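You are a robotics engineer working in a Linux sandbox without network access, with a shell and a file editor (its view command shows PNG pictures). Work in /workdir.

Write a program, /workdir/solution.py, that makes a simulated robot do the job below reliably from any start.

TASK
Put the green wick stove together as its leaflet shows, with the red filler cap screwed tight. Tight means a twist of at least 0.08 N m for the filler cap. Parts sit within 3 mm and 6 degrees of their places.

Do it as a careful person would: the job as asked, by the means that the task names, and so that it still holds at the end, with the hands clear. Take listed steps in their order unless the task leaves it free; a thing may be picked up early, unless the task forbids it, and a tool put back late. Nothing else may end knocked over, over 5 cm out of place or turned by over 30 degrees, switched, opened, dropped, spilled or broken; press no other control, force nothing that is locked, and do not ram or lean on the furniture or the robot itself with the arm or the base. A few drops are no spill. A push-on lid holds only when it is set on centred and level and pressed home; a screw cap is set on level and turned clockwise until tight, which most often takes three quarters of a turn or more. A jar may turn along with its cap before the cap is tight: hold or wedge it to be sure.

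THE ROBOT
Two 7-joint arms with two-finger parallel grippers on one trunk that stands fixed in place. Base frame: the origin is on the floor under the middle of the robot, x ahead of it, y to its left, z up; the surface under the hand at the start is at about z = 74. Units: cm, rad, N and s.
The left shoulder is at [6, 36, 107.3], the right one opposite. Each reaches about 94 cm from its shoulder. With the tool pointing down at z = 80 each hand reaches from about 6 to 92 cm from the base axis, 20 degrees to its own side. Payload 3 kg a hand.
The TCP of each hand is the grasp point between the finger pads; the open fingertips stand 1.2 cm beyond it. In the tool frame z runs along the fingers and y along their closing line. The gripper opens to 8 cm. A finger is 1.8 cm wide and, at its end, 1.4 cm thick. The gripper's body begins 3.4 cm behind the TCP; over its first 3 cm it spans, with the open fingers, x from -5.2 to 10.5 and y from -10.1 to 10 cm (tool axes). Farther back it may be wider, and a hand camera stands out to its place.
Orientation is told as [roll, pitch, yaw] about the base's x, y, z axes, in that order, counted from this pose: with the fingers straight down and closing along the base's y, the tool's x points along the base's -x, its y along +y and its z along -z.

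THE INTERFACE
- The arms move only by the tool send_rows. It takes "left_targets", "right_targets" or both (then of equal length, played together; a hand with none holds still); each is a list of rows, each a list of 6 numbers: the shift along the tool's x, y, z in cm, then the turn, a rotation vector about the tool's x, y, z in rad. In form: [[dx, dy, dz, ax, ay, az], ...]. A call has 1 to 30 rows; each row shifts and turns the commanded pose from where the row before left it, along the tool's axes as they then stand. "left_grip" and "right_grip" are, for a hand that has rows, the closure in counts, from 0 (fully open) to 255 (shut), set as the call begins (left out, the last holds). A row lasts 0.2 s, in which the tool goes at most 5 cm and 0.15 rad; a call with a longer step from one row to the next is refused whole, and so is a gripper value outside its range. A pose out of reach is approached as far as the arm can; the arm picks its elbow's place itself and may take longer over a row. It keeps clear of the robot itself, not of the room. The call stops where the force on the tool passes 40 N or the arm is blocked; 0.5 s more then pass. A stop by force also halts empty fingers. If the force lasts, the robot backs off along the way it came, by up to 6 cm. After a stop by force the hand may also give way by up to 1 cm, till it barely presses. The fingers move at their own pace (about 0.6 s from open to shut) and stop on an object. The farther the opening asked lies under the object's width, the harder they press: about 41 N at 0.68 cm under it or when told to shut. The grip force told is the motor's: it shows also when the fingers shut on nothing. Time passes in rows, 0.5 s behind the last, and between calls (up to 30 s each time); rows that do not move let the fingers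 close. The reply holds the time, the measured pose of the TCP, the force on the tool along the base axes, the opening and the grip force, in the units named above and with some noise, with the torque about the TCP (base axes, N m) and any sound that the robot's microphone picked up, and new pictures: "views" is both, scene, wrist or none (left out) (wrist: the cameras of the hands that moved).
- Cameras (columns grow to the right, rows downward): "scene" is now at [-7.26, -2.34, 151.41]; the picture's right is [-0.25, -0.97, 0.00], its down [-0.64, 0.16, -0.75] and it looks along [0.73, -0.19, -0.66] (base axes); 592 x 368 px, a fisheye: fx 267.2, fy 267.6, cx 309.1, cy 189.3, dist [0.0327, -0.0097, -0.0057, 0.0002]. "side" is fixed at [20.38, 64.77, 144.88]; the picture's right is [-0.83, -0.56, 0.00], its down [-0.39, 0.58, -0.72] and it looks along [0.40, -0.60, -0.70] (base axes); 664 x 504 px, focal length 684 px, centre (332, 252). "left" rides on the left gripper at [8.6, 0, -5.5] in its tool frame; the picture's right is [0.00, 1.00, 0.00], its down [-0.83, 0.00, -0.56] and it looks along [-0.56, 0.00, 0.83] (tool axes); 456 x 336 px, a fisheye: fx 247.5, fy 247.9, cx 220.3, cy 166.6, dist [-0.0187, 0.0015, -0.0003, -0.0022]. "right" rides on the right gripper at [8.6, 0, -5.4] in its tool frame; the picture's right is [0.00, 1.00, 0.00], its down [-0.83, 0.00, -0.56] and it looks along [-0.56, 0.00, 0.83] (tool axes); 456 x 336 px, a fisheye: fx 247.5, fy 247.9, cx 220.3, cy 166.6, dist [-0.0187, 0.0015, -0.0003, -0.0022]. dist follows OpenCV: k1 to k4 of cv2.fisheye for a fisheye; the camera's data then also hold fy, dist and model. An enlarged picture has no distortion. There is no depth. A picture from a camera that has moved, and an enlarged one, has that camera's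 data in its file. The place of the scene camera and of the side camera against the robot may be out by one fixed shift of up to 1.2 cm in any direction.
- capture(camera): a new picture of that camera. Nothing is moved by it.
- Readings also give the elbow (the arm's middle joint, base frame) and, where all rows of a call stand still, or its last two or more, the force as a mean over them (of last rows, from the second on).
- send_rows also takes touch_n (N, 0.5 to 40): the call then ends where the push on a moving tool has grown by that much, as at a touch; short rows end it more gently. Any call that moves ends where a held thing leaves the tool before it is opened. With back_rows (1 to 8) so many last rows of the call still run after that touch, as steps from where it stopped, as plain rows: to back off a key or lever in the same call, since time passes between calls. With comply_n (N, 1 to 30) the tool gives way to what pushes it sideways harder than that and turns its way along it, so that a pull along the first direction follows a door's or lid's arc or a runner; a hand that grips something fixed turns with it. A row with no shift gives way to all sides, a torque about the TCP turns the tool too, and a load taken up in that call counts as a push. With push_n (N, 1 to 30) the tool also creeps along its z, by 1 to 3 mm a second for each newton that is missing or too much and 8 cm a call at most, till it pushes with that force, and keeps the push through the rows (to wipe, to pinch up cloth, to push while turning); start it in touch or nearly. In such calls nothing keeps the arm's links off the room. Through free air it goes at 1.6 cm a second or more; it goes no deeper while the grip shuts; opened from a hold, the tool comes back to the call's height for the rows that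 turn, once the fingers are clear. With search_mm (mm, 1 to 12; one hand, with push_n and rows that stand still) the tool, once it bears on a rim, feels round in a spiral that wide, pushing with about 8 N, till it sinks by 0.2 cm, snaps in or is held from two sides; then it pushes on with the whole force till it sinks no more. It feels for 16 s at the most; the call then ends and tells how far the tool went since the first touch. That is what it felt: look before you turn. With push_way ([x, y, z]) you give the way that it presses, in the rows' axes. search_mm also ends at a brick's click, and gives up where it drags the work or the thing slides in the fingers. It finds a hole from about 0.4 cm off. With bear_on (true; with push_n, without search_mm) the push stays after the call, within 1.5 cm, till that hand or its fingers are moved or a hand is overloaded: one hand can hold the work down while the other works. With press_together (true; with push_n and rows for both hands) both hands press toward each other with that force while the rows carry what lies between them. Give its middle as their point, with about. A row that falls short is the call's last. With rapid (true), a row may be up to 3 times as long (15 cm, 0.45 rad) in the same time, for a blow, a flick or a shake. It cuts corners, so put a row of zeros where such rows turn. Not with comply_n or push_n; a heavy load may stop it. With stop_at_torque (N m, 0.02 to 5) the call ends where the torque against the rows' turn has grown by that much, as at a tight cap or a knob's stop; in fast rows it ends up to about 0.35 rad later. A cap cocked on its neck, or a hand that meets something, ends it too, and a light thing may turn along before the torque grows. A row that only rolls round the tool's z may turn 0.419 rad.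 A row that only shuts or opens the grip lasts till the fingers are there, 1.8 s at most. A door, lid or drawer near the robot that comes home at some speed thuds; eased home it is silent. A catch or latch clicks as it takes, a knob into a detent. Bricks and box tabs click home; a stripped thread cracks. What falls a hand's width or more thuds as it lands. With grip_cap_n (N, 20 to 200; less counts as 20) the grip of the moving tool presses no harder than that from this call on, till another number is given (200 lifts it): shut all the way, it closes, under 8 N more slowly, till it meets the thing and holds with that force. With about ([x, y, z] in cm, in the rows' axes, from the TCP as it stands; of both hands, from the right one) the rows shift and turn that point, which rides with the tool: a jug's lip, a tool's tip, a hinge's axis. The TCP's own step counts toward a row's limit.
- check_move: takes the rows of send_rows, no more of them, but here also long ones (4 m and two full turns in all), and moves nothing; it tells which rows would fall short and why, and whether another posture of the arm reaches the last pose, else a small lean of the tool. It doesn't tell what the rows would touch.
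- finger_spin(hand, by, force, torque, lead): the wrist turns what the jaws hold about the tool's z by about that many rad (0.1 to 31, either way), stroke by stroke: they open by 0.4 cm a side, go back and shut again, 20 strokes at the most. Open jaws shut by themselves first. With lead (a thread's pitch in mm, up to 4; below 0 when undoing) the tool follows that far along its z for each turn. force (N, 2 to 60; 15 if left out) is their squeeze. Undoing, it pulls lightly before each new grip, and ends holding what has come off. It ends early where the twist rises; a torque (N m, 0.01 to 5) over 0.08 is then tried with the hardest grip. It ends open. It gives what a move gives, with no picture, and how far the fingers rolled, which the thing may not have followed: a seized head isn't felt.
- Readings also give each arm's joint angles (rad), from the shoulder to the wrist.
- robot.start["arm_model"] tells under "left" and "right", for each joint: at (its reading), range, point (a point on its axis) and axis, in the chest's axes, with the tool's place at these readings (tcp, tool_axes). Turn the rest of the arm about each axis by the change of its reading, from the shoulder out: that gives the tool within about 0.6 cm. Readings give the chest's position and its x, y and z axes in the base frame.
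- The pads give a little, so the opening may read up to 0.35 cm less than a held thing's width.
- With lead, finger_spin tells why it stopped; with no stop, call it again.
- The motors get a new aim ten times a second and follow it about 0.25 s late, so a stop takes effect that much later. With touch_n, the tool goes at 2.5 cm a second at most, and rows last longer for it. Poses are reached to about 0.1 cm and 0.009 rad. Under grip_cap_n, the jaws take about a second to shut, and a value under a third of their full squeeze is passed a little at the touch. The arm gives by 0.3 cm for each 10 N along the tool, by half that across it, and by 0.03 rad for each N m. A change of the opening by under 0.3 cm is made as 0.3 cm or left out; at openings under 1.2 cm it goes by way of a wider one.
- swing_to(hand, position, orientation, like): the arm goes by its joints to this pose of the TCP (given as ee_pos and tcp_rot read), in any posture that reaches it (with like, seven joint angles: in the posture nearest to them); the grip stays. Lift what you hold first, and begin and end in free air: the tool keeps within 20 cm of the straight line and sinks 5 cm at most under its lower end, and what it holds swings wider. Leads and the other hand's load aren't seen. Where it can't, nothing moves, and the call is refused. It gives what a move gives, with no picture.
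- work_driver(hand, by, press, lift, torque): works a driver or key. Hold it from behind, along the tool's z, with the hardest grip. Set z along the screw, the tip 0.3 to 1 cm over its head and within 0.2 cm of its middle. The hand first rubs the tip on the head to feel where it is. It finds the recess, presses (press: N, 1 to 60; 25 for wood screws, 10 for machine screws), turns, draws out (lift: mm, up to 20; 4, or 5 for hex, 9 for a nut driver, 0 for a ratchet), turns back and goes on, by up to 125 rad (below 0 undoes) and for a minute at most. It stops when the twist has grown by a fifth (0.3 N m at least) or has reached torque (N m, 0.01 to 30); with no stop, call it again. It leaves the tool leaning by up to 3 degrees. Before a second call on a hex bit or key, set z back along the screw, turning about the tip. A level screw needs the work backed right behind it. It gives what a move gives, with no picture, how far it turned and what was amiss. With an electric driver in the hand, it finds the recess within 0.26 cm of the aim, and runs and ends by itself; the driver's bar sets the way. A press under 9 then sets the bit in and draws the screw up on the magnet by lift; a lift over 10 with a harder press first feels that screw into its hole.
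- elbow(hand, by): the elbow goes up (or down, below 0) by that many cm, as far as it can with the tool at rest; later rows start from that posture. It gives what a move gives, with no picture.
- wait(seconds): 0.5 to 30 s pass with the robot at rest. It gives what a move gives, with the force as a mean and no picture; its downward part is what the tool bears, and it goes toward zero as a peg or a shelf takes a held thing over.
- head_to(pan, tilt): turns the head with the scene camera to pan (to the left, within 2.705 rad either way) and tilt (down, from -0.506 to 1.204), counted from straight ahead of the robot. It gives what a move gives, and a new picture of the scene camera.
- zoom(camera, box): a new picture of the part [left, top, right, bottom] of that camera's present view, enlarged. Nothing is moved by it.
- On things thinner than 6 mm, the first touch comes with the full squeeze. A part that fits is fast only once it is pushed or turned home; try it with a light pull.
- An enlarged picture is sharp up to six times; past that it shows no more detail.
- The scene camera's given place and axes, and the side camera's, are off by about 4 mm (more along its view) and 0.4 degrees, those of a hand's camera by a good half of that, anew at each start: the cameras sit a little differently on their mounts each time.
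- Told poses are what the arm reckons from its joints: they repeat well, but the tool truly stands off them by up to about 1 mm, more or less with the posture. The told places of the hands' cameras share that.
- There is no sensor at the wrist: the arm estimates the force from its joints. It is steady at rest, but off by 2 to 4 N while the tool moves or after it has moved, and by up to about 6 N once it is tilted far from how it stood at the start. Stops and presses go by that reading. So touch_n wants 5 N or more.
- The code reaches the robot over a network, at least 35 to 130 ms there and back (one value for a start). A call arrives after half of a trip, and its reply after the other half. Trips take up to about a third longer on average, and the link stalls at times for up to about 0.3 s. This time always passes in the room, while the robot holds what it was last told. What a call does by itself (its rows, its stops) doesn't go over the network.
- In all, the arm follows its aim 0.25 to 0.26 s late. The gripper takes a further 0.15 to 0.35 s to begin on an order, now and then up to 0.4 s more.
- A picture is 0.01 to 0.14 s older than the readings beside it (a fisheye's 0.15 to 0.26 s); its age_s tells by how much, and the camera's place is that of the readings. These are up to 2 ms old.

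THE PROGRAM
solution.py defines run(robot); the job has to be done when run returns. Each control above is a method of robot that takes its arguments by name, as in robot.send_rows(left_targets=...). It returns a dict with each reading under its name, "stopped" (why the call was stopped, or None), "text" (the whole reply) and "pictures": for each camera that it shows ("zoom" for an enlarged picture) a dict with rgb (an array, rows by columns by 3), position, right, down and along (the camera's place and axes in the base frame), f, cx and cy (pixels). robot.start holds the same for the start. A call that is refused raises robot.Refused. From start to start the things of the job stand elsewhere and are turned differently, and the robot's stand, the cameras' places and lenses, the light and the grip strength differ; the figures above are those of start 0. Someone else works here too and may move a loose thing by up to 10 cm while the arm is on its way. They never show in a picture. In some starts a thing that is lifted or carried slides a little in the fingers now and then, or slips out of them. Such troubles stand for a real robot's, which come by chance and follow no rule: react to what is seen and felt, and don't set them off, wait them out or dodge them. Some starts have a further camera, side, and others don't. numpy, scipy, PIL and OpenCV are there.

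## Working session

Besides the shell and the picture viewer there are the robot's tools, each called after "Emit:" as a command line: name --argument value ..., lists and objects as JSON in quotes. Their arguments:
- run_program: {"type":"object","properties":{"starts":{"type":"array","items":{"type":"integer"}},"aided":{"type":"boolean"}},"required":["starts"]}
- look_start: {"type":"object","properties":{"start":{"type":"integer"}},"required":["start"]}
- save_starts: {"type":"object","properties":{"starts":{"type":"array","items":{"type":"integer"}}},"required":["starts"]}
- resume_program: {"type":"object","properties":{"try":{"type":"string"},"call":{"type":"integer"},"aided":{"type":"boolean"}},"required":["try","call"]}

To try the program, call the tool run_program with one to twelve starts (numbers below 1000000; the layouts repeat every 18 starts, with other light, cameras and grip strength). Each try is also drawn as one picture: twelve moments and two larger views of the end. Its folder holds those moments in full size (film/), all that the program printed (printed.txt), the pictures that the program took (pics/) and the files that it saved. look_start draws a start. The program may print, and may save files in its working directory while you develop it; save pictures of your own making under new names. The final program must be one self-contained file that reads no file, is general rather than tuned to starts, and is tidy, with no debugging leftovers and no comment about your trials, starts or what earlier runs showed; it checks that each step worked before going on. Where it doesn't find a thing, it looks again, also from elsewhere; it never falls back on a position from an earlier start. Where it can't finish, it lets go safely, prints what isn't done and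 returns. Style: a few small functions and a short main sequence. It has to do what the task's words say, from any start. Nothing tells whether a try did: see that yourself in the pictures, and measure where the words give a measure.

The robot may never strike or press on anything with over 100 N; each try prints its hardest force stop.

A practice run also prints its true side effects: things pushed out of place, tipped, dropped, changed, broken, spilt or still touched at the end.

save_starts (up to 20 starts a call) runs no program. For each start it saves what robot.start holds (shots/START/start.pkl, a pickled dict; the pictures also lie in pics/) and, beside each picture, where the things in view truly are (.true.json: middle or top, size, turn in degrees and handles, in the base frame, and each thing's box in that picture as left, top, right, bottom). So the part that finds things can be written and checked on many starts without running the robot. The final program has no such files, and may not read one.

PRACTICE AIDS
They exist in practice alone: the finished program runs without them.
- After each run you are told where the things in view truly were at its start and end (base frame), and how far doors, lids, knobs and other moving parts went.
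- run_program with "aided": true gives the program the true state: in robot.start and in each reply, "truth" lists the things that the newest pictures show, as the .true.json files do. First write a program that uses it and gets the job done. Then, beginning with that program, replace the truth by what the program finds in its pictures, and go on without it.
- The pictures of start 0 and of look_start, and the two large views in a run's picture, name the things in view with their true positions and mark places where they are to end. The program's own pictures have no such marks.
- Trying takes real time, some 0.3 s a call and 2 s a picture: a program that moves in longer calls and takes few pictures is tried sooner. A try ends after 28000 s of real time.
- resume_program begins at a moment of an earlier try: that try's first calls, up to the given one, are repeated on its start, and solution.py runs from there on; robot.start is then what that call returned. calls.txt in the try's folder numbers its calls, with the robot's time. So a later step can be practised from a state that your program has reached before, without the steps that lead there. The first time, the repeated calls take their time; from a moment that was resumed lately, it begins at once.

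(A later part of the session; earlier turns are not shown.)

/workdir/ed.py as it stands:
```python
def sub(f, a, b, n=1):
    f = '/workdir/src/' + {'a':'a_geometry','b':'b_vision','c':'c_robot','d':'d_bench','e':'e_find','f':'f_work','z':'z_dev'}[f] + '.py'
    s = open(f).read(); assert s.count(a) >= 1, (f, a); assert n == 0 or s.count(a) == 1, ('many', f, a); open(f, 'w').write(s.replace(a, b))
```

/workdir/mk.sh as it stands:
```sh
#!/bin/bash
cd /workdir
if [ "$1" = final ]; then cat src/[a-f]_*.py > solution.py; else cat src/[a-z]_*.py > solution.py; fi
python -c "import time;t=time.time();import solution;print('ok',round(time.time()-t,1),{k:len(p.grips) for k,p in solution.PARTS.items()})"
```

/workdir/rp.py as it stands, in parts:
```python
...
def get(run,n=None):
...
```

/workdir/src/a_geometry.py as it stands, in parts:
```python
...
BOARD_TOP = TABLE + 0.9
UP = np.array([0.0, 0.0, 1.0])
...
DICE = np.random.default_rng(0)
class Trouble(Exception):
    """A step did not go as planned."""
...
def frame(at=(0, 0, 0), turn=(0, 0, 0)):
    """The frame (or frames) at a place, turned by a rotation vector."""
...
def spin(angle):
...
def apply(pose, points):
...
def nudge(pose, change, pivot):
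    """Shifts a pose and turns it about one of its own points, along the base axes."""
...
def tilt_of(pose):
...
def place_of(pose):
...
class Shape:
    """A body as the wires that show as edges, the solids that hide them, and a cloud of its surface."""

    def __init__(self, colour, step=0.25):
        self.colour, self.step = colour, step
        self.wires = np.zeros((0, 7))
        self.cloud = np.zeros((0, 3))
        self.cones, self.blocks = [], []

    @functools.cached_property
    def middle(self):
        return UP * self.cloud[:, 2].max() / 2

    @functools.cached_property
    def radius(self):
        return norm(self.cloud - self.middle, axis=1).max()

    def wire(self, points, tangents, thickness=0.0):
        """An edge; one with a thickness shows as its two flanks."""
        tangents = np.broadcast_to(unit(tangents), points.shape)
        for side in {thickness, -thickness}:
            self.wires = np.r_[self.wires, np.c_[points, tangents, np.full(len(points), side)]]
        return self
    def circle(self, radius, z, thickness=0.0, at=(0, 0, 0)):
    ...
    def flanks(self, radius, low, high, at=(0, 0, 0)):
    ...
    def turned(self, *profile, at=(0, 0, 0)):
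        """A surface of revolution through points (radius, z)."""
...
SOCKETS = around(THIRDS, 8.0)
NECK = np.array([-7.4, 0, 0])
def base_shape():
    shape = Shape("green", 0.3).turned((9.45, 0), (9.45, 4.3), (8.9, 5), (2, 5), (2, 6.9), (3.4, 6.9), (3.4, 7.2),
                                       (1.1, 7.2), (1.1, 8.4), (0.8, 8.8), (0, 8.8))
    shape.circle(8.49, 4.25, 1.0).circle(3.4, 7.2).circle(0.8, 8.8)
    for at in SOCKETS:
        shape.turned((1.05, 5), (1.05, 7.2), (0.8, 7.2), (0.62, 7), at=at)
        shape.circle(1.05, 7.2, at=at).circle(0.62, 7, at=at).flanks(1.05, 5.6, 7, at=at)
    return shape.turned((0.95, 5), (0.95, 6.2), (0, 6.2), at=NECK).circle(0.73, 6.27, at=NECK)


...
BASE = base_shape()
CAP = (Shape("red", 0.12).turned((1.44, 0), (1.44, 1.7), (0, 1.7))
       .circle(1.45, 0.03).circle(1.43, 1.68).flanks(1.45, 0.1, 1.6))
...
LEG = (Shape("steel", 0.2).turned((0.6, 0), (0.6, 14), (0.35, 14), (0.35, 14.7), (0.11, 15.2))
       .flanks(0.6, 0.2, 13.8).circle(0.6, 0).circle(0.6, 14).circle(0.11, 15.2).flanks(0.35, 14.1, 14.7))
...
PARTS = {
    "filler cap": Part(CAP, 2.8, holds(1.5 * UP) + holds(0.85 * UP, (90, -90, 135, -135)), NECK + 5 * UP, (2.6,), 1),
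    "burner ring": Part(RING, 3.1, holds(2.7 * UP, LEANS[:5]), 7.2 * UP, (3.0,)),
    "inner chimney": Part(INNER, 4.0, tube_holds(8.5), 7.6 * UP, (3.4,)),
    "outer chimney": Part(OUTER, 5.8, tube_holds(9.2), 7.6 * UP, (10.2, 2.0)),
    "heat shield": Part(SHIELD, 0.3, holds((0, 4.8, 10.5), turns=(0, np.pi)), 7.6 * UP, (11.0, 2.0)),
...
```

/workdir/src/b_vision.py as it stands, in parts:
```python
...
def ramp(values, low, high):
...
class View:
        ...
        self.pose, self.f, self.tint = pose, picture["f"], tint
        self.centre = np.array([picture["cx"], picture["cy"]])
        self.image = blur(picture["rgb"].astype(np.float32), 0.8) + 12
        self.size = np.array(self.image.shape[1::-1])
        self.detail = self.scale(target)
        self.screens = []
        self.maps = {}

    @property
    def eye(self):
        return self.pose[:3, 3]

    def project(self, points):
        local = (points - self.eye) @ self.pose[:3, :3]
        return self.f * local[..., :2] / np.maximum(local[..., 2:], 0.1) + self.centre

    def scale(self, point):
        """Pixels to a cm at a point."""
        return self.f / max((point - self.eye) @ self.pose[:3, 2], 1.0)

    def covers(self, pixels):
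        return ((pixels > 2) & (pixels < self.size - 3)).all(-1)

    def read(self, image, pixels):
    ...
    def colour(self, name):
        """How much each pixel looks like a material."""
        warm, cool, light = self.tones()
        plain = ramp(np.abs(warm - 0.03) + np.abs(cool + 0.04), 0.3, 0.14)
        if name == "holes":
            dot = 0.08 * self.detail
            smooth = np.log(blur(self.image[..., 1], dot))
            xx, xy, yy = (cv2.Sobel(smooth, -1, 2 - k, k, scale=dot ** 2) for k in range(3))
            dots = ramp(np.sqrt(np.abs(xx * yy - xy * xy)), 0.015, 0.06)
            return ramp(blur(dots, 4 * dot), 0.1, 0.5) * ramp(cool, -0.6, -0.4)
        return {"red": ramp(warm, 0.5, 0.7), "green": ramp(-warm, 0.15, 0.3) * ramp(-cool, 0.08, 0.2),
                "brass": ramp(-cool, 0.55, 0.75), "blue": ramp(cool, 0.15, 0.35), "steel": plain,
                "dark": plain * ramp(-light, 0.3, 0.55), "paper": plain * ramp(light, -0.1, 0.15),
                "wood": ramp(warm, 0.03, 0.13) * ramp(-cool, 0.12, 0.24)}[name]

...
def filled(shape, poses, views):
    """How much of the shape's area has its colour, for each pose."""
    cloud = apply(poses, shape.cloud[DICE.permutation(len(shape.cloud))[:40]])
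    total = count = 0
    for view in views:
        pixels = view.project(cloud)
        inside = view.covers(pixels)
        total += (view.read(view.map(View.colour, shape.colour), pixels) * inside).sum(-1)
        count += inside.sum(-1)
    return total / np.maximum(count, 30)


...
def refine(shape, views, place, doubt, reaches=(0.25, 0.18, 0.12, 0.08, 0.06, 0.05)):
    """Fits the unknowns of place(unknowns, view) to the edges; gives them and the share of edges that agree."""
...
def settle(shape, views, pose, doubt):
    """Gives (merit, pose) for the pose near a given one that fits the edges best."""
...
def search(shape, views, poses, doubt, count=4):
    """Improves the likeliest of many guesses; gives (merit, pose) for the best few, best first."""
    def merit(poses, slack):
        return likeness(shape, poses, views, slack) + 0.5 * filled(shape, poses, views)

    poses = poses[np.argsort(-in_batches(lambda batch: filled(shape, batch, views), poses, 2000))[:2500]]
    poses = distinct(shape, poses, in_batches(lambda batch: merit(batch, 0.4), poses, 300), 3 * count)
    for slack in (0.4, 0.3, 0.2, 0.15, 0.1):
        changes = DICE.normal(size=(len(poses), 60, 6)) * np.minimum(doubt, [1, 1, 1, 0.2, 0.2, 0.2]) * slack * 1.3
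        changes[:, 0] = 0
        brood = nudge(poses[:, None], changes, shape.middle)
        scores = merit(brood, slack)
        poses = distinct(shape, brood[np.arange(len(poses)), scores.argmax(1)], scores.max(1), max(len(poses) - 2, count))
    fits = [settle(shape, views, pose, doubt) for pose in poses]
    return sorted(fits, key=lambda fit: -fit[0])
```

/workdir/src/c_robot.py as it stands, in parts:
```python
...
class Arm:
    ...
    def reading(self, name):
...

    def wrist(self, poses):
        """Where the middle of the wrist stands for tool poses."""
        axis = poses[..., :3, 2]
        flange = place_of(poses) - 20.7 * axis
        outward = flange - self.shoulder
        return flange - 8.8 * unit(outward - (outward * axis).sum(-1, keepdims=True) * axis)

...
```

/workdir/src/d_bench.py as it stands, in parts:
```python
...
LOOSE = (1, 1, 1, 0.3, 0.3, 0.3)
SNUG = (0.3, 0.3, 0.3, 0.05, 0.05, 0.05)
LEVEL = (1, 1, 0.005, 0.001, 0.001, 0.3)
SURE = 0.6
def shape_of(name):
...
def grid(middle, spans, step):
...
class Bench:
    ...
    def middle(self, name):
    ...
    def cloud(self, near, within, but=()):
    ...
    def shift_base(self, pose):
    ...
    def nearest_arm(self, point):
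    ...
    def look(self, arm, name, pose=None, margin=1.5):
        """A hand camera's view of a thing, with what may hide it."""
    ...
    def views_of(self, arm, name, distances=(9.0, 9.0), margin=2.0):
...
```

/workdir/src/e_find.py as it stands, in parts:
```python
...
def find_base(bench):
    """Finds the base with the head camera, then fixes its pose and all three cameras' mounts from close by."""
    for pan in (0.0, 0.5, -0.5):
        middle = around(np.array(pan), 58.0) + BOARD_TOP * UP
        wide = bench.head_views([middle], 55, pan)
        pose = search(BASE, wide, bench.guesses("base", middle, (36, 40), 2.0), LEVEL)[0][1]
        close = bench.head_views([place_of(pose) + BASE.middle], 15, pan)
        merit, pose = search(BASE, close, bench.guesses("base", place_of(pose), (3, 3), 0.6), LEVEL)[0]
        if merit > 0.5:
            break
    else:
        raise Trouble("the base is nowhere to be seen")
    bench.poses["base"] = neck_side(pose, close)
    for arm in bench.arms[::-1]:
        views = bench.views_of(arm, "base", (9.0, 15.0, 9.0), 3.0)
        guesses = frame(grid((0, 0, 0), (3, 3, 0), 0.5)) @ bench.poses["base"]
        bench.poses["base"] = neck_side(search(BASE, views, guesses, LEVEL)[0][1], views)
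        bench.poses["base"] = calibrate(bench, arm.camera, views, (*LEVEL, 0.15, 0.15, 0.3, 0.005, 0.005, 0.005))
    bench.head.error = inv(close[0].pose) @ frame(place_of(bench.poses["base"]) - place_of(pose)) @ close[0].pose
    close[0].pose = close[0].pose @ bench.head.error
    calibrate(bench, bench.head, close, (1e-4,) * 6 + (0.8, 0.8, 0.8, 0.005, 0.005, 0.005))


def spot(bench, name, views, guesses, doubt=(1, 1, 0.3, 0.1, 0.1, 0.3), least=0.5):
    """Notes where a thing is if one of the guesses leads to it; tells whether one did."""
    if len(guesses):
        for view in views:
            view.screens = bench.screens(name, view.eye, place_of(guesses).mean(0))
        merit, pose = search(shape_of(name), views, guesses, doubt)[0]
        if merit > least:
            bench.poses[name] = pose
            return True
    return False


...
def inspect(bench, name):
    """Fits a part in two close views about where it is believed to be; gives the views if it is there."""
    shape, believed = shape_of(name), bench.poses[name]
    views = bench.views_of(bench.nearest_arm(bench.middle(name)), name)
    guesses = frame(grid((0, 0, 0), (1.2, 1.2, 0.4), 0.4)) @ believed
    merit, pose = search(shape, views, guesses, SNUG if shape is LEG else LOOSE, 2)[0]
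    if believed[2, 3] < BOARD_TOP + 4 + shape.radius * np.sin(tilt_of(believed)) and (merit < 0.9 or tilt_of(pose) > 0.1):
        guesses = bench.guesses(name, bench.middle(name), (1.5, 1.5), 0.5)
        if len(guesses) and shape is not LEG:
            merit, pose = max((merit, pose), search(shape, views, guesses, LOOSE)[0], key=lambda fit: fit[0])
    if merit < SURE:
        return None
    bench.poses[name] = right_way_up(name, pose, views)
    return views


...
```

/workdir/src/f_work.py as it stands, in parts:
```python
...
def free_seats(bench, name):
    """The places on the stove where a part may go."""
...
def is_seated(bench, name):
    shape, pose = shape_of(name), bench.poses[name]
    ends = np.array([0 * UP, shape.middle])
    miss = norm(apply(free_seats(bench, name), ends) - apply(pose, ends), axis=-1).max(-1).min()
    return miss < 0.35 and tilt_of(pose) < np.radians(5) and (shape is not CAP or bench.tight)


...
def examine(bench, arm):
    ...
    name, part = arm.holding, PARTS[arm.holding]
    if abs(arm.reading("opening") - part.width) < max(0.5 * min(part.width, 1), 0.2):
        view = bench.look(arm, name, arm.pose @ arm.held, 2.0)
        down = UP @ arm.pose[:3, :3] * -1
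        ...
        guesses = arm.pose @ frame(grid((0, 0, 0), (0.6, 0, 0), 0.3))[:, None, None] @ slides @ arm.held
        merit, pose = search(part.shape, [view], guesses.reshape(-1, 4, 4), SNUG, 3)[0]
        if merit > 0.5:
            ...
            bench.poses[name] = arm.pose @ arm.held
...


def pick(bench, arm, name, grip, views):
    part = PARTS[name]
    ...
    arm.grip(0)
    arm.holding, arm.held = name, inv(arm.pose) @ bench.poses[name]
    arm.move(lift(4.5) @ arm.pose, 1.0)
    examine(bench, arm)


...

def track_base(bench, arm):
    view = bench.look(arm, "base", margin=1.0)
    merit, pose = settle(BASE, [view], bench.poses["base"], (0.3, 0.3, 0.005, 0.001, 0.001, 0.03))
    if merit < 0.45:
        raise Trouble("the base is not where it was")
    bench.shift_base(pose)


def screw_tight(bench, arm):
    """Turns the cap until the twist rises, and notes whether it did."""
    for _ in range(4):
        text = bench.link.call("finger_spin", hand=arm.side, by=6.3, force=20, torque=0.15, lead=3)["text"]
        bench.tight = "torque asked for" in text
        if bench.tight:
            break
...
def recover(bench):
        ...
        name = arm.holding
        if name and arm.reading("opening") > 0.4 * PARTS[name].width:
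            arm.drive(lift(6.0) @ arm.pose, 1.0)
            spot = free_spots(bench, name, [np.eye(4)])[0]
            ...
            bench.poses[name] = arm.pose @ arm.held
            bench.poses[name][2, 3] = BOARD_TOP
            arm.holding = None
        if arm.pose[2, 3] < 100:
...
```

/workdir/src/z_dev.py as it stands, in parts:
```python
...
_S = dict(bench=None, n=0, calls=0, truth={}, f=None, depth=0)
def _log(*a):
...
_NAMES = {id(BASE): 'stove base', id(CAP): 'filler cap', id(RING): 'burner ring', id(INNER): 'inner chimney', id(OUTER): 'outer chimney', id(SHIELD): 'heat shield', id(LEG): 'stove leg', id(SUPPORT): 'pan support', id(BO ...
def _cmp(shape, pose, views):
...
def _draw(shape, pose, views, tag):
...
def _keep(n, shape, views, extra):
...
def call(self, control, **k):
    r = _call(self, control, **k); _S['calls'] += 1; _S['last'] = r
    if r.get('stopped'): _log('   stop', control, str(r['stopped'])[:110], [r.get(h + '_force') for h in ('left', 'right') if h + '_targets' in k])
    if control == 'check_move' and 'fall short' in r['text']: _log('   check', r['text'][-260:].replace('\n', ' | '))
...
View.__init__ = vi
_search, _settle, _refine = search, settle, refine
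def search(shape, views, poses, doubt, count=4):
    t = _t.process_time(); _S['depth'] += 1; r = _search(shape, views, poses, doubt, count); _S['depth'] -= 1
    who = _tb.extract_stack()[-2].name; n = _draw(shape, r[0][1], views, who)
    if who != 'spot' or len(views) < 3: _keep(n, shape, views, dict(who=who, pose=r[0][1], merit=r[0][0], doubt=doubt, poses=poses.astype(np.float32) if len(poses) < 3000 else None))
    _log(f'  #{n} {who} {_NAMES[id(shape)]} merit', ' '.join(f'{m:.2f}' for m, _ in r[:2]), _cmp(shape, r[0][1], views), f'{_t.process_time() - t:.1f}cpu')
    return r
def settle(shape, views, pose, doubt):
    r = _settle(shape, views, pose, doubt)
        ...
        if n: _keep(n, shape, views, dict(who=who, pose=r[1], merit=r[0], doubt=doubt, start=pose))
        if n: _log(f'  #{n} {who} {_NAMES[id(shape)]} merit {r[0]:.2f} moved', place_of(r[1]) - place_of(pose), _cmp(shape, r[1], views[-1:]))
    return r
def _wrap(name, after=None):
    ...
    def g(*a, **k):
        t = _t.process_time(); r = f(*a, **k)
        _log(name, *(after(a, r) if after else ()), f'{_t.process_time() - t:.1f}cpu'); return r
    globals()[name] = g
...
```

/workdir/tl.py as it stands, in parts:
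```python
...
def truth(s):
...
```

View /tmp/a.png

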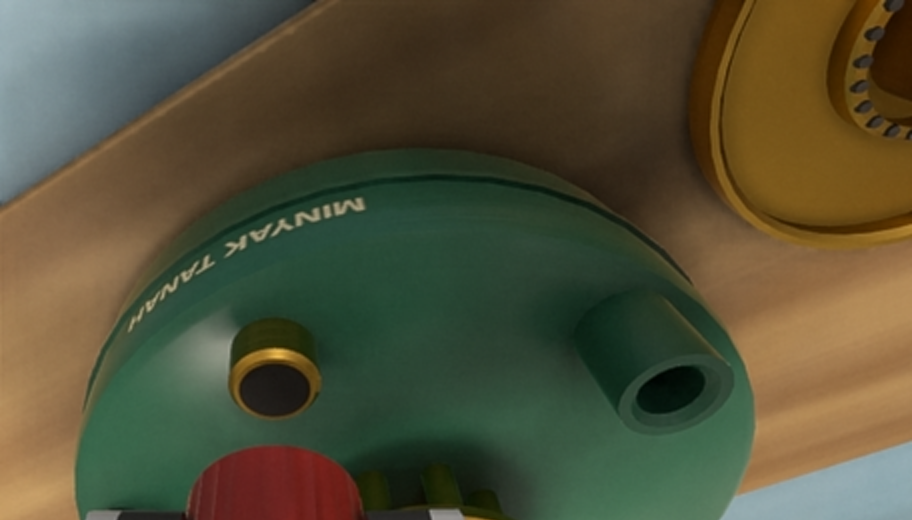

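```bash
cd /workdir && cat > t7.py <<'EOF'
from rp import *
D=[get(r,n) for r,n in (('012_start3',26),('012_start12',21),('012_start12',38),('012_start12',56),('012_start12',30),('012_start12',45),('012_start12',2))]
def base(t,R,top,wall,ft,fR,fz):
    shape = Shape("green", 0.3).turned((wall, 0.5), (wall, 4.2), (8.9, 4.9), (2, 5), (2, 6.9), (3.4, 6.9), (3.4, 7.2),
                                       (1.1, 7.2), (1.1, 8.4), (0.8, 8.8), (0, 8.8))
    shape.circle(R-t, top-t, t).circle(3.4, 7.2).circle(0.8, 8.8)
    if fR: shape.circle(fR-ft,fz,ft)
    for at in SOCKETS:
        shape.turned((1.05, 5), (1.05, 7.2), (0.8, 7.2), (0.62, 7), at=at)
        shape.circle(1.05, 7.2, at=at).circle(0.62, 7, at=at).flanks(1.05, 5.6, 7, at=at)
    return shape.turned((0.95, 5), (0.95, 6.2), (0, 6.2), at=NECK).circle(0.73, 6.27, at=NECK)
def ev(*a):
    s=base(*a); o=[]
    for d in D:
        ch,ag=refine(s,d['views'],lambda u,v:nudge(d['pose'],u,s.middle),(0.3,0.3,.005,.001,.001,.03)); o.append(ag)
    print(a,np.array(o),np.mean(o).round(3))
ev(1,9.49,5.25,9.45,0,0,0)
for t,R,top in ((.7,9.45,5.1),(.5,9.45,5.0),(.9,9.5,5.1),(.7,9.5,5.0),(.8,9.5,5.0)):
  for wall in (9.46,9.55):
    ev(t,R,top,wall,0,0,0)
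for f in ((0,9.4,0),(0,9.5,0.3),(.5,9.5,.5),(.3,9.5,.3),(0,9.55,.4),(0,9.55,.2),(0,9.55,0)):
    ev(.7,9.45,5.1,9.5,*f)
EOF
python t7.py
```

```text
(1, 9.49, 5.25, 9.45, 0, 0, 0) [0.54 0.62 0.73 0.76 0.78 0.78 0.68] 0.7
(0.7, 9.45, 5.1, 9.46, 0, 0, 0) [0.57 0.67 0.73 0.78 0.74 0.8  0.7 ] 0.716
(0.7, 9.45, 5.1, 9.55, 0, 0, 0) [0.62 0.7  0.73 0.78 0.74 0.8  0.71] 0.727
(0.5, 9.45, 5.0, 9.46, 0, 0, 0) [0.59 0.63 0.71 0.74 0.73 0.77 0.64] 0.687
(0.5, 9.45, 5.0, 9.55, 0, 0, 0) [0.59 0.63 0.71 0.74 0.73 0.77 0.67] 0.69
(0.9, 9.5, 5.1, 9.46, 0, 0, 0) [0.5  0.73 0.71 0.74 0.75 0.76 0.73] 0.703
(0.9, 9.5, 5.1, 9.55, 0, 0, 0) [0.59 0.8  0.71 0.74 0.75 0.76 0.76] 0.73
(0.7, 9.5, 5.0, 9.46, 0, 0, 0) [0.51 0.73 0.71 0.74 0.79 0.76 0.71] 0.71
(0.7, 9.5, 5.0, 9.55, 0, 0, 0) [0.59 0.81 0.71 0.74 0.79 0.76 0.75] 0.737
(0.8, 9.5, 5.0, 9.46, 0, 0, 0) [0.43 0.74 0.68 0.72 0.73 0.75 0.71] 0.68
(0.8, 9.5, 5.0, 9.55, 0, 0, 0) [0.5  0.82 0.68 0.72 0.73 0.75 0.74] 0.706
(0.7, 9.45, 5.1, 9.5, 0, 9.4, 0) [0.61 0.66 0.73 0.78 0.74 0.8  0.69] 0.717
(0.7, 9.45, 5.1, 9.5, 0, 9.5, 0.3) [0.62 0.64 0.73 0.78 0.74 0.8  0.67] 0.713
(0.7, 9.45, 5.1, 9.5, 0.5, 9.5, 0.5) [0.63 0.63 0.73 0.78 0.74 0.8  0.65] 0.71
(0.7, 9.45, 5.1, 9.5, 0.3, 9.5, 0.3) [0.61 0.65 0.73 0.78 0.74 0.8  0.69] 0.715
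(0.7, 9.45, 5.1, 9.5, 0, 9.55, 0.4) [0.62 0.65 0.73 0.78 0.74 0.8  0.66] 0.713
(0.7, 9.45, 5.1, 9.5, 0, 9.55, 0.2) [0.58 0.64 0.73 0.78 0.74 0.8  0.67] 0.708
(0.7, 9.45, 5.1, 9.5, 0, 9.55, 0) [0.58 0.62 0.73 0.78 0.74 0.8  0.63] 0.699
```

```bash
cd /workdir && grep -n "finger_spin" runs/012_start12/calls.txt | cut -c1-200; grep -n "finger_spin" runs/012_start3/calls.txt | cut -c1-200; cat > solution.py <<'EOF'
import numpy as np
def run(robot):
    def cap(r): return [(t['centre'], t['yaw']) for t in r.get('truth') or [] if t['name'] in ('filler cap','stove base')]
    r = robot.send_rows(left_targets=[[0]*6]*3, views='wrist'); print('open', r['left_mean force'] if 'left_mean force' in r else '', r['left_moment'], r['left_opening'], cap(r))
    print([t for t in r['truth'] if t['name']=='filler cap'])
    r = robot.send_rows(left_targets=[[0]*6]*3, left_grip=255); print('shut', r['left_moment'], r['left_opening'], r['left_finger_force'])
    for k in range(16):
        r = robot.send_rows(left_targets=[[0,0,0,0,0,-0.008]]+[[0]*6]*2); print(k, r['left_moment'][2], r['left_tcp_rot'][2], r['left_force'])
    for k in range(3):
        r = robot.send_rows(left_targets=[[0,0,0,0,0,-0.1]]+[[0]*6]*2, views='wrist'); print(k, r['left_moment'][2], r['left_tcp_rot'][2], cap(r))
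    r = robot.send_rows(left_targets=[[0]*6]*3, left_grip=100); print('open', r['left_moment'], r['left_opening'], r['left_finger_force'])
EOF
```

```text
88:88 154.7 s finger_spin
89:89 191.1 s finger_spin
114:114 194.1 s finger_spin
115:115 232.8 s finger_spin
```

Emit:
resume_program --try "012_start12" --call 89 --aided true

```text
start 12: the program ran to its end; ended at 218 s after 22 calls; force stops 0; side effects: none; picture: runs/013_start12/film.png
truly, at the start (base frame, cm): stove base middle [55.7, -4.6, 79.3], turned -92.0 degrees; burner ring middle [51.7, 12.0, 76.1], turned -92.0 degrees; inner chimney middle [43.0, -20.3, 79.1], turned -1.0 degrees; outer chimney middle [65.9, -24.7, 79.5], turned -148.0 degrees; heat shield middle [62.8, -37.0, 80.1], turned 19.0 degrees; stove leg middle [46.9, -30.3, 82.5], turned -92.0 degrees; stove leg middle [46.8, -36.1, 82.5], turned -92.0 degrees; stove leg middle [46.6, -41.9, 82.5], turned -92.0 degrees; pan support middle [50.3, 34.7, 76.1], turned 31.0 degrees; filler cap middle [66.9, 14.3, 75.7], turned 164.0 degrees; stove parts board middle [55.7, -4.6, 75.8], turned -92.0 degrees; stove leaflet middle [86.8, 13.7, 87.3], turned -95.0 degrees
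truly, at the end (base frame, cm): stove base middle [55.6, -4.6, 79.3], turned -92.0 degrees; burner ring middle [51.7, 12.0, 76.1], turned -92.0 degrees; inner chimney middle [43.0, -20.3, 79.1], turned -1.0 degrees; outer chimney middle [65.9, -24.7, 79.5], turned -148.0 degrees; heat shield middle [62.8, -37.0, 80.1], turned 19.0 degrees; stove leg middle [46.9, -30.3, 82.5], turned -92.0 degrees; stove leg middle [46.8, -36.1, 82.5], turned -92.0 degrees; stove leg middle [46.6, -41.9, 82.5], turned -92.0 degrees; pan support middle [50.3, 34.7, 76.1], turned 31.0 degrees; filler cap middle [48.2, -4.3, 80.8], turned 145.0 degrees; stove parts board middle [55.7, -4.6, 75.8], turned -92.0 degrees; stove leaflet middle [86.8, 13.7, 87.3], turned -95.0 degrees
open [-0.91, -0.01, -0.93] [-0.26, -0.03, -0.12] 4.35 [([55.6, -4.6, 79.3], -92.0), ([48.2, -4.3, 80.8], 121.0)]
[{'name': 'filler cap', 'centre': [48.2, -4.3, 80.8], 'size': [2.9, 2.9, 1.7], 'yaw': 121.0, 'tilt': 0, 'foot_top_z': [80.0, 81.7]}]
shut [-0.23, -0.01, -0.14] 2.81 26.9
0 -0.14 -2.643 [-0.8, 0.1, -0.9]
1 -0.24 -2.634 [-0.6, 0.4, -0.6]
2 -0.29 -2.629 [-0.7, 0.4, -1.2]
3 -0.29 -2.62 [-0.7, 0.6, -1.1]
4 -0.29 -2.611 [-1.1, 0.5, -0.7]
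5 -0.29 -2.602 [-1.0, 0.2, -0.9]
6 -0.27 -2.597 [-0.9, 0.2, -1.0]
7 -0.27 -2.588 [-1.1, 0.3, -0.7]
8 -0.24 -2.58 [-1.1, 0.2, -1.0]
9 -0.14 -2.571 [-0.9, -0.2, -0.7]
10 -0.28 -2.566 [-1.1, -0.3, -0.8]
11 -0.28 -2.557 [-1.2, -0.2, -0.9]
12 -0.22 -2.546 [-1.4, -0.3, -0.7]
13 -0.17 -2.538 [-1.2, 0.3, -0.4]
14 -0.14 -2.533 [-1.1, -0.3, -0.5]
15 -0.1 -2.522 [-0.7, 0.0, 0.1]
0 -0.03 -2.423 [([55.6, -4.6, 79.3], -92.0), ([48.2, -4.3, 80.8], 133.0)]
1 -0.06 -2.321 [([55.6, -4.6, 79.3], -92.0), ([48.2, -4.3, 80.8], 139.0)]
2 -0.1 -2.218 [([55.6, -4.6, 79.3], -92.0), ([48.2, -4.3, 80.8], 145.0)]
open [-0.18, 0.1, -0.08] 4.83 0.2
```

```bash
cd /workdir && cat > solution.py <<'EOF'
import numpy as np
def run(robot):
    def cap(r): return [(t['centre'], t['yaw']) for t in r.get('truth') or [] if t['name'] in ('filler cap','stove base')]
    r = robot.send_rows(left_targets=[[0,0,0,0,0,-.4]]*3+[[0]*6]*3, views='wrist'); print('open', r['left_moment'], r['left_opening'], cap(r))
    r = robot.send_rows(left_targets=[[0]*6]*3, left_grip=255); print('shut', r['left_moment'], r['left_opening'], r['left_finger_force'])
    for k in range(9):
        r = robot.send_rows(left_targets=[[0,0,0,0,0,0.02]]+[[0]*6]*2, views='wrist' if k%3==2 else 'none'); print(k, r['left_moment'][2], r['left_tcp_rot'][2], r['left_force'], cap(r) if k%3==2 else '', r['text'].count('crack'))
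    for k in range(3):
        r = robot.send_rows(left_targets=[[0,0,0,0,0,0.03]]*2+[[0]*6]*2, push_n=15, views='wrist'); print(k, r['left_moment'][2], r['left_tcp_rot'][2], r['left_force'], r['left_ee_pos'], cap(r), r['text'].count('crack'))
    r = robot.send_rows(left_targets=[[0]*6]*3, left_grip=100); print('open', r['left_moment'], r['left_opening'], r['left_finger_force'])
EOF
```

```text
(no output)
```

Emit:
resume_program --try "012_start3" --call 115 --aided true

```text
start 3: the program ran to its end; ended at 254 s after 15 calls; force stops 0; side effects: none; picture: runs/014_start3/film.png
truly, at the start (base frame, cm): stove base middle [60.8, -0.9, 79.3], turned -92.0 degrees; burner ring middle [56.9, 15.7, 76.1], turned -92.0 degrees; inner chimney middle [49.8, -17.6, 79.1], turned 23.0 degrees; outer chimney middle [57.2, -38.4, 79.5], turned -93.0 degrees; heat shield middle [69.6, -29.5, 80.1], turned 26.0 degrees; stove leg middle [51.8, -26.6, 82.5], turned -92.0 degrees; stove leg middle [51.6, -32.4, 82.5], turned -92.0 degrees; stove leg middle [51.4, -38.2, 82.5], turned -92.0 degrees; pan support middle [59.0, 36.4, 76.1], turned 165.0 degrees; filler cap middle [66.4, 14.9, 75.7], turned -38.0 degrees; stove parts board middle [60.8, -0.9, 75.8], turned -92.0 degrees; stove leaflet middle [91.2, 13.5, 87.3], turned -82.0 degrees
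truly, at the end (base frame, cm): stove base middle [60.5, -0.8, 79.3], turned -93.0 degrees; burner ring middle [57.0, 15.7, 76.1], turned -92.0 degrees; inner chimney middle [49.8, -17.6, 79.1], turned 23.0 degrees; outer chimney middle [57.2, -38.4, 79.5], turned -93.0 degrees; heat shield middle [69.6, -29.5, 80.1], turned 26.0 degrees; stove leg middle [51.8, -26.6, 82.5], turned -92.0 degrees; stove leg middle [51.6, -32.4, 82.5], turned -92.0 degrees; stove leg middle [51.4, -38.2, 82.5], turned -92.0 degrees; pan support middle [59.1, 36.4, 76.1], turned 165.0 degrees; filler cap middle [53.1, -0.4, 80.8], turned -61.0 degrees; stove parts board middle [60.8, -0.9, 75.8], turned -92.0 degrees; stove leaflet middle [91.2, 13.5, 87.3], turned -82.0 degrees
open [-0.01, 0.13, 0.36] 4.36 [([60.4, -0.8, 79.3], -93.0), ([53.0, -0.4, 80.8], -60.0)]
shut [0.02, 0.11, 0.35] 2.73 34.6
0 0.43 -1.689 [-1.8, 1.2, 0.7]  0
1 0.56 -1.705 [-2.1, 1.7, 0.4]  0
2 0.58 -1.724 [-2.3, 1.3, 0.6] [([60.4, -0.8, 79.3], -93.0), ([53.0, -0.4, 80.8], -61.0)] 0
3 0.57 -1.743 [-2.6, 1.0, 0.4]  0
4 0.49 -1.766 [-2.0, -1.1, 0.0]  0
5 0.57 -1.782 [-2.7, -0.9, -0.3] [([60.4, -0.8, 79.3], -93.0), ([53.0, -0.4, 80.8], -61.0)] 0
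6 0.58 -1.801 [-2.7, -0.5, 0.0]  0
7 0.63 -1.822 [-2.9, -1.0, -0.3]  0
8 0.7 -1.841 [-3.4, -0.3, -0.1] [([60.4, -0.8, 79.3], -93.0), ([53.1, -0.4, 80.8], -61.0)] 0
0 0.73 -1.902 [-7.6, 3.5, 14.0] [52.92, -0.72, 81.96] [([60.5, -0.8, 79.3], -93.0), ([53.1, -0.4, 80.8], -61.0)] 0
1 0.68 -1.96 [-10.9, 4.2, 16.5] [52.89, -0.76, 81.96] [([60.5, -0.8, 79.3], -93.0), ([53.1, -0.4, 80.8], -61.0)] 0
2 0.58 -2.025 [-8.2, 1.8, 14.1] [52.85, -0.79, 81.96] [([60.5, -0.8, 79.3], -93.0), ([53.1, -0.4, 80.8], -61.0)] 0
open [-0.05, 0.23, 0.14] 4.88 0.0
```

```bash
cd /workdir && python - <<'EOF'
from tl import truth
import numpy as np
for s in range(18):
    T=truth(s); T=T if isinstance(T,list) else list(T.values())
    b=[t for t in T if t['name']=='stove base'][0]; n=np.array(b['centre'][:2])-[7.4,0]
    print(s,b['centre'][:2],[(t['name'][:5],round(float(np.hypot(*(np.array(t['centre'][:2])-n))),1),t['tilt']) for t in T if t['name'] in('heat shield','outer chimney','inner chimney')])
EOF
```

```text
0 [57.4, -4.5] [('inner', 42.6, 0), ('outer', 18.3, 0), ('heat ', 35.1, 0)]
1 [61.6, -4.6] [('inner', 20.3, 0), ('outer', 32.0, 90), ('heat ', 33.2, 0)]
2 [52.6, 5.9] [('inner', 42.0, 0), ('outer', 17.4, 0), ('heat ', 31.3, 0)]
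3 [60.8, -0.9] [('inner', 17.1, 0), ('outer', 37.7, 0), ('heat ', 32.9, 0)]
4 [41.6, -5.0] [('inner', 42.9, 0), ('outer', 24.0, 0), ('heat ', 33.3, 0)]
5 [77.6, 1.3] [('inner', 17.5, 0), ('outer', 22.3, 0), ('heat ', 35.9, 0)]
6 [62.6, -1.3] [('inner', 21.1, 0), ('outer', 31.7, 90), ('heat ', 37.4, 0)]
7 [46.5, -9.2] [('inner', 46.5, 90), ('outer', 25.2, 0), ('heat ', 32.6, 0)]
8 [51.4, -1.0] [('inner', 32.8, 90), ('outer', 29.3, 14), ('heat ', 36.1, 0)]
9 [47.9, -4.7] [('inner', 20.4, 0), ('outer', 25.5, 0), ('heat ', 38.3, 0)]
10 [56.5, -4.5] [('inner', 21.2, 91), ('outer', 50.0, 90), ('heat ', 29.2, 0)]
11 [50.8, -0.1] [('inner', 42.5, 0), ('outer', 20.4, 0), ('heat ', 29.2, 0)]
12 [55.7, -4.6] [('inner', 16.6, 0), ('outer', 26.7, 0), ('heat ', 35.5, 0)]
13 [54.1, -9.2] [('inner', 21.4, 0), ('outer', 49.3, 90), ('heat ', 38.6, 0)]
14 [45.7, -4.0] [('inner', 21.2, 0), ('outer', 26.0, 0), ('heat ', 35.3, 0)]
15 [54.8, -5.4] [('inner', 16.7, 0), ('outer', 24.6, 0), ('heat ', 35.9, 0)]
16 [49.7, 4.1] [('inner', 42.9, 0), ('outer', 18.5, 0), ('heat ', 36.1, 0)]
17 [56.0, 11.2] [('inner', 19.9, 0), ('outer', 25.7, 0), ('heat ', 36.9, 0)]
```

```bash
cd /workdir && python - <<'EOF'
from ed import sub
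sub('a', '''turned((9.45, 0), (9.45, 4.3), (8.9, 5), (2, 5),''', '''turned((9.55, 0), (9.55, 4.2), (8.9, 4.9), (2, 5),''')
sub('a', 'shape.circle(8.49, 4.25, 1.0)', 'shape.circle(8.8, 4.33, 0.7)')
sub('a', '''    @functools.cached_property
    def radius(self):''', '''    @functools.cached_property
    def sample(self):
        return self.cloud[DICE.permutation(len(self.cloud))[:40]]

    @functools.cached_property
    def radius(self):''')
sub('b', 'cloud = apply(poses, shape.cloud[DICE.permutation(len(shape.cloud))[:40]])', 'cloud = apply(poses, shape.sample)')
sub('b', '''"brass": ramp(-cool, 0.55, 0.75), "blue": ramp(cool, 0.15, 0.35), "steel": plain,''',
 '''"brass": ramp(-cool, 0.55, 0.75), "steel": plain,
                "blue": np.maximum(ramp(cool, 0.15, 0.35), 0.6 * ramp(cool, -0.1, 0.02) * ramp(-light, 0.4, 0.7)),''')
sub('b', '''    return sorted(fits, key=lambda fit: -fit[0])
''', '''    return max(fits, key=lambda fit: fit[0])


def refit(shape, views, pose, guesses, doubt):
    """Gives (merit, pose) for the fit at a believed pose, unless a guess leads to a clearly better one."""
    near, far = settle(shape, views, pose, doubt), search(shape, views, guesses.reshape(-1, 4, 4), doubt, 3)
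    apart = norm(apply(near[1], shape.sample) - apply(far[1], shape.sample), axis=1).max()
    return far if far[0] > near[0] + 0.08 * min(apart / 0.6, 1) else near
''')
sub('b', 'gives (merit, pose) for the best few, best first."""', 'gives (merit, pose) for the best."""')
sub('e', '(36, 40), 2.0), LEVEL)[0][1]', '(36, 40), 2.0), LEVEL)[1]')
sub('e', '(3, 3), 0.6), LEVEL)[0]', '(3, 3), 0.6), LEVEL)')
sub('e', 'search(BASE, views, guesses, LEVEL)[0][1]', 'search(BASE, views, guesses, LEVEL)[1]')
sub('e', 'search(shape_of(name), views, guesses, doubt)[0]', 'search(shape_of(name), views, guesses, doubt)')
sub('e', '''    views = bench.views_of(bench.nearest_arm(bench.middle(name)), name)
''', '''    arm = bench.nearest_arm(bench.middle(name))
    views = bench.views_of(arm, name)
    if norm((bench.middle(name) - bench.middle("base"))[:2]) < BASE.radius:
        track_base(bench, arm)
''')
sub('e', 'merit, pose = search(shape, views, guesses, SNUG if shape is LEG else LOOSE, 2)[0]', 'merit, pose = refit(shape, views, believed, guesses, SNUG if shape is LEG else LOOSE)')
sub('e', 'search(shape, views, guesses, LOOSE)[0], key', 'search(shape, views, guesses, LOOSE), key')
sub('e', '''def spot(bench''', '''def track_base(bench, arm):
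    """Follows the base, which slides when it is pushed; gives how far it has gone."""
    believed = bench.poses["base"]
    for span, step, turns in ((1, 0.33, np.arange(-0.1, 0.11, 0.05)), (12, 1.0, np.arange(-0.9, 0.91, 0.15))):
        view = bench.look(arm, "base", margin=span + 1)
        guesses = frame(grid((0, 0, 0), (span, span, 0), step))[:, None] @ believed @ spin(turns)
        merit, pose = refit(BASE, [view], believed, guesses, (0.3, 0.3, 0.005, 0.001, 0.001, 0.03))
        if merit > SURE:
            bench.shift_base(pose)
            return norm(place_of(pose) - place_of(believed))
    raise Trouble("the base is not where it was")


def spot(bench''')
s = open('/workdir/src/f_work.py').read()
a = s.index('def track_base'); b = s.index('def screw_tight')
open('/workdir/src/f_work.py', 'w').write(s[:a] + s[b:])
sub('f', 'merit, pose = search(part.shape, [view], guesses.reshape(-1, 4, 4), SNUG, 3)[0]', 'merit, pose = refit(part.shape, [view], arm.pose @ arm.held, guesses, SNUG)')
sub('f', '''    ends = np.array([0 * UP, shape.middle])
    miss = norm(apply(free_seats(bench, name), ends) - apply(pose, ends), axis=-1).max(-1).min()
    return miss < 0.35 and tilt_of(pose) < np.radians(5) and (shape is not CAP or bench.tight)''',
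'''    top = 2 * shape.middle[None]
    misses = (apply(free_seats(bench, name), top) - apply(pose, top))[:, 0]
    fits = (norm(misses[:, :2], axis=1) < (1.0 if shape is LEG else 0.3)) & (np.abs(misses[:, 2]) < 0.25)
    return fits.any() and tilt_of(pose) < np.radians(5) and (shape is not CAP or bench.tight)''')
sub('f', '''    arm.holding, arm.held = name, inv(arm.pose) @ bench.poses[name]
''', '''    arm.holding, arm.held = name, inv(arm.pose) @ bench.poses[name]
    if part.shape is CAP and norm(place_of(bench.poses[name]) - place_of(free_seats(bench, name)[0])) < 1.8:
        unscrew(bench, arm)
''')
sub('f', '''def pick(bench''', '''def unscrew(bench, arm):
    """Frees a cap that sits badly on its neck."""
    bench.tight = False
    bench.link.call("finger_spin", hand=arm.side, by=-25, force=20, torque=0.3, lead=-3)
    if not arm.grips:
        raise Trouble("the filler cap does not come off")


def pick(bench''')
sub('f', 'torque=0.15', 'torque=0.13')
sub('f', '''            track_base(bench, arm)
''', '''            if track_base(bench, arm) > 1.5:
                raise Trouble("the base has been moved")
''')
sub('f', '''        if name and arm.reading("opening") > 0.4 * PARTS[name].width:
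''', '''        if name and arm.grips:
''')
sub('f', '''            bench.poses[name][2, 3] = BOARD_TOP
''', '''            bench.poses[name][2, 3] = min(bench.poses[name][2, 3], BOARD_TOP + 6)
''')
sub('f', '''    if abs(arm.reading("opening") - part.width) < max(0.5 * min(part.width, 1), 0.2):
''', '''    if arm.grips:
''')
sub('c', '''    def wrist(self, poses):''', '''    @property
    def grips(self):
        """Whether the fingers press on something as wide as the part that they should hold."""
        width = PARTS[self.holding].width
        return self.reading("finger_force") > 4 and abs(self.reading("opening") - width) < max(0.5 * min(width, 1), 0.17)

    def wrist(self, poses):''')
sub('z', '''_search, _settle, _refine = search, settle, refine
def search(shape, views, poses, doubt, count=4):
    t = _t.process_time(); _S['depth'] += 1; r = _search(shape, views, poses, doubt, count); _S['depth'] -= 1
    who = _tb.extract_stack()[-2].name; n = _draw(shape, r[0][1], views, who)
    if who != 'spot' or len(views) < 3: _keep(n, shape, views, dict(who=who, pose=r[0][1], merit=r[0][0], doubt=doubt, poses=poses.astype(np.float32) if len(poses) < 3000 else None))
    _log(f'  #{n} {who} {_NAMES[id(shape)]} merit', ' '.join(f'{m:.2f}' for m, _ in r[:2]), _cmp(shape, r[0][1], views), f'{_t.process_time() - t:.1f}cpu')
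    return r
''', '''_search, _settle, _refit = search, settle, refit
def _note(shape, views, r, doubt, poses, start=None):
    who = _tb.extract_stack()[-3].name; n = _draw(shape, r[1], views, who); poses = poses.reshape(-1, 4, 4)
    if who != 'spot' or len(views) < 3: _keep(n, shape, views, dict(who=who, pose=r[1], merit=r[0], doubt=doubt, start=start, poses=poses.astype(np.float32) if len(poses) < 3000 else None))
    _log(f'  #{n} {who} {_NAMES[id(shape)]} {r[0]:.2f}', _cmp(shape, r[1], views))
def search(shape, views, poses, doubt, count=4):
    _S['depth'] += 1; r = _search(shape, views, poses, doubt, count); _S['depth'] -= 1
    if not _S['depth']: _note(shape, views, r, doubt, poses)
    return r
def refit(shape, views, pose, poses, doubt):
    _S['depth'] += 1; r = _refit(shape, views, pose, poses, doubt); _S['depth'] -= 1
    _note(shape, views, r, doubt, poses, pose); return r
''')
sub('z', "{_NAMES[id(shape)]} merit {r[0]:.2f} moved', place_of(r[1]) - place_of(pose), _cmp", "{_NAMES[id(shape)]} {r[0]:.2f}', _cmp")
sub('z', "_log(name, *(after(a, r) if after else ()), f'{_t.process_time() - t:.1f}cpu'); return r", "_log(name, *(after(a, r) if after else ())); return r")
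sub('z', "_log('   stop', control, str(r['stopped'])[:110],", "_log('   stop', control, str(r['stopped']).replace('the force on the tool changed by as much as was asked; the commanded pose now', 'TOUCH').split(' lies')[0][:110],")
EOF
./mk.sh
cat > sm.py <<'EOF'
# short summary of run logs
import sys,glob,re
for d in sorted(glob.glob(f'/workdir/runs/{sys.argv[1]}*/log.txt')):
    L=open(d).read().split('\n'); print('==',d.split('/')[-2])
    for l in L:
        if re.search(r'TROUBLE|CRASH|END|sound|passed its limit|blocked|Error|left the tool|slid|slip',l) or (len(sys.argv)>2 and re.search(sys.argv[2],l)): print('  ',l[:190])
EOF
```

```text
ok 0.7 {'filler cap': 39, 'burner ring': 15, 'inner chimney': 35, 'outer chimney': 33, 'heat shield': 54, 'pan support': 26, 'first leg': 18, 'second leg': 18, 'third leg': 18}
```

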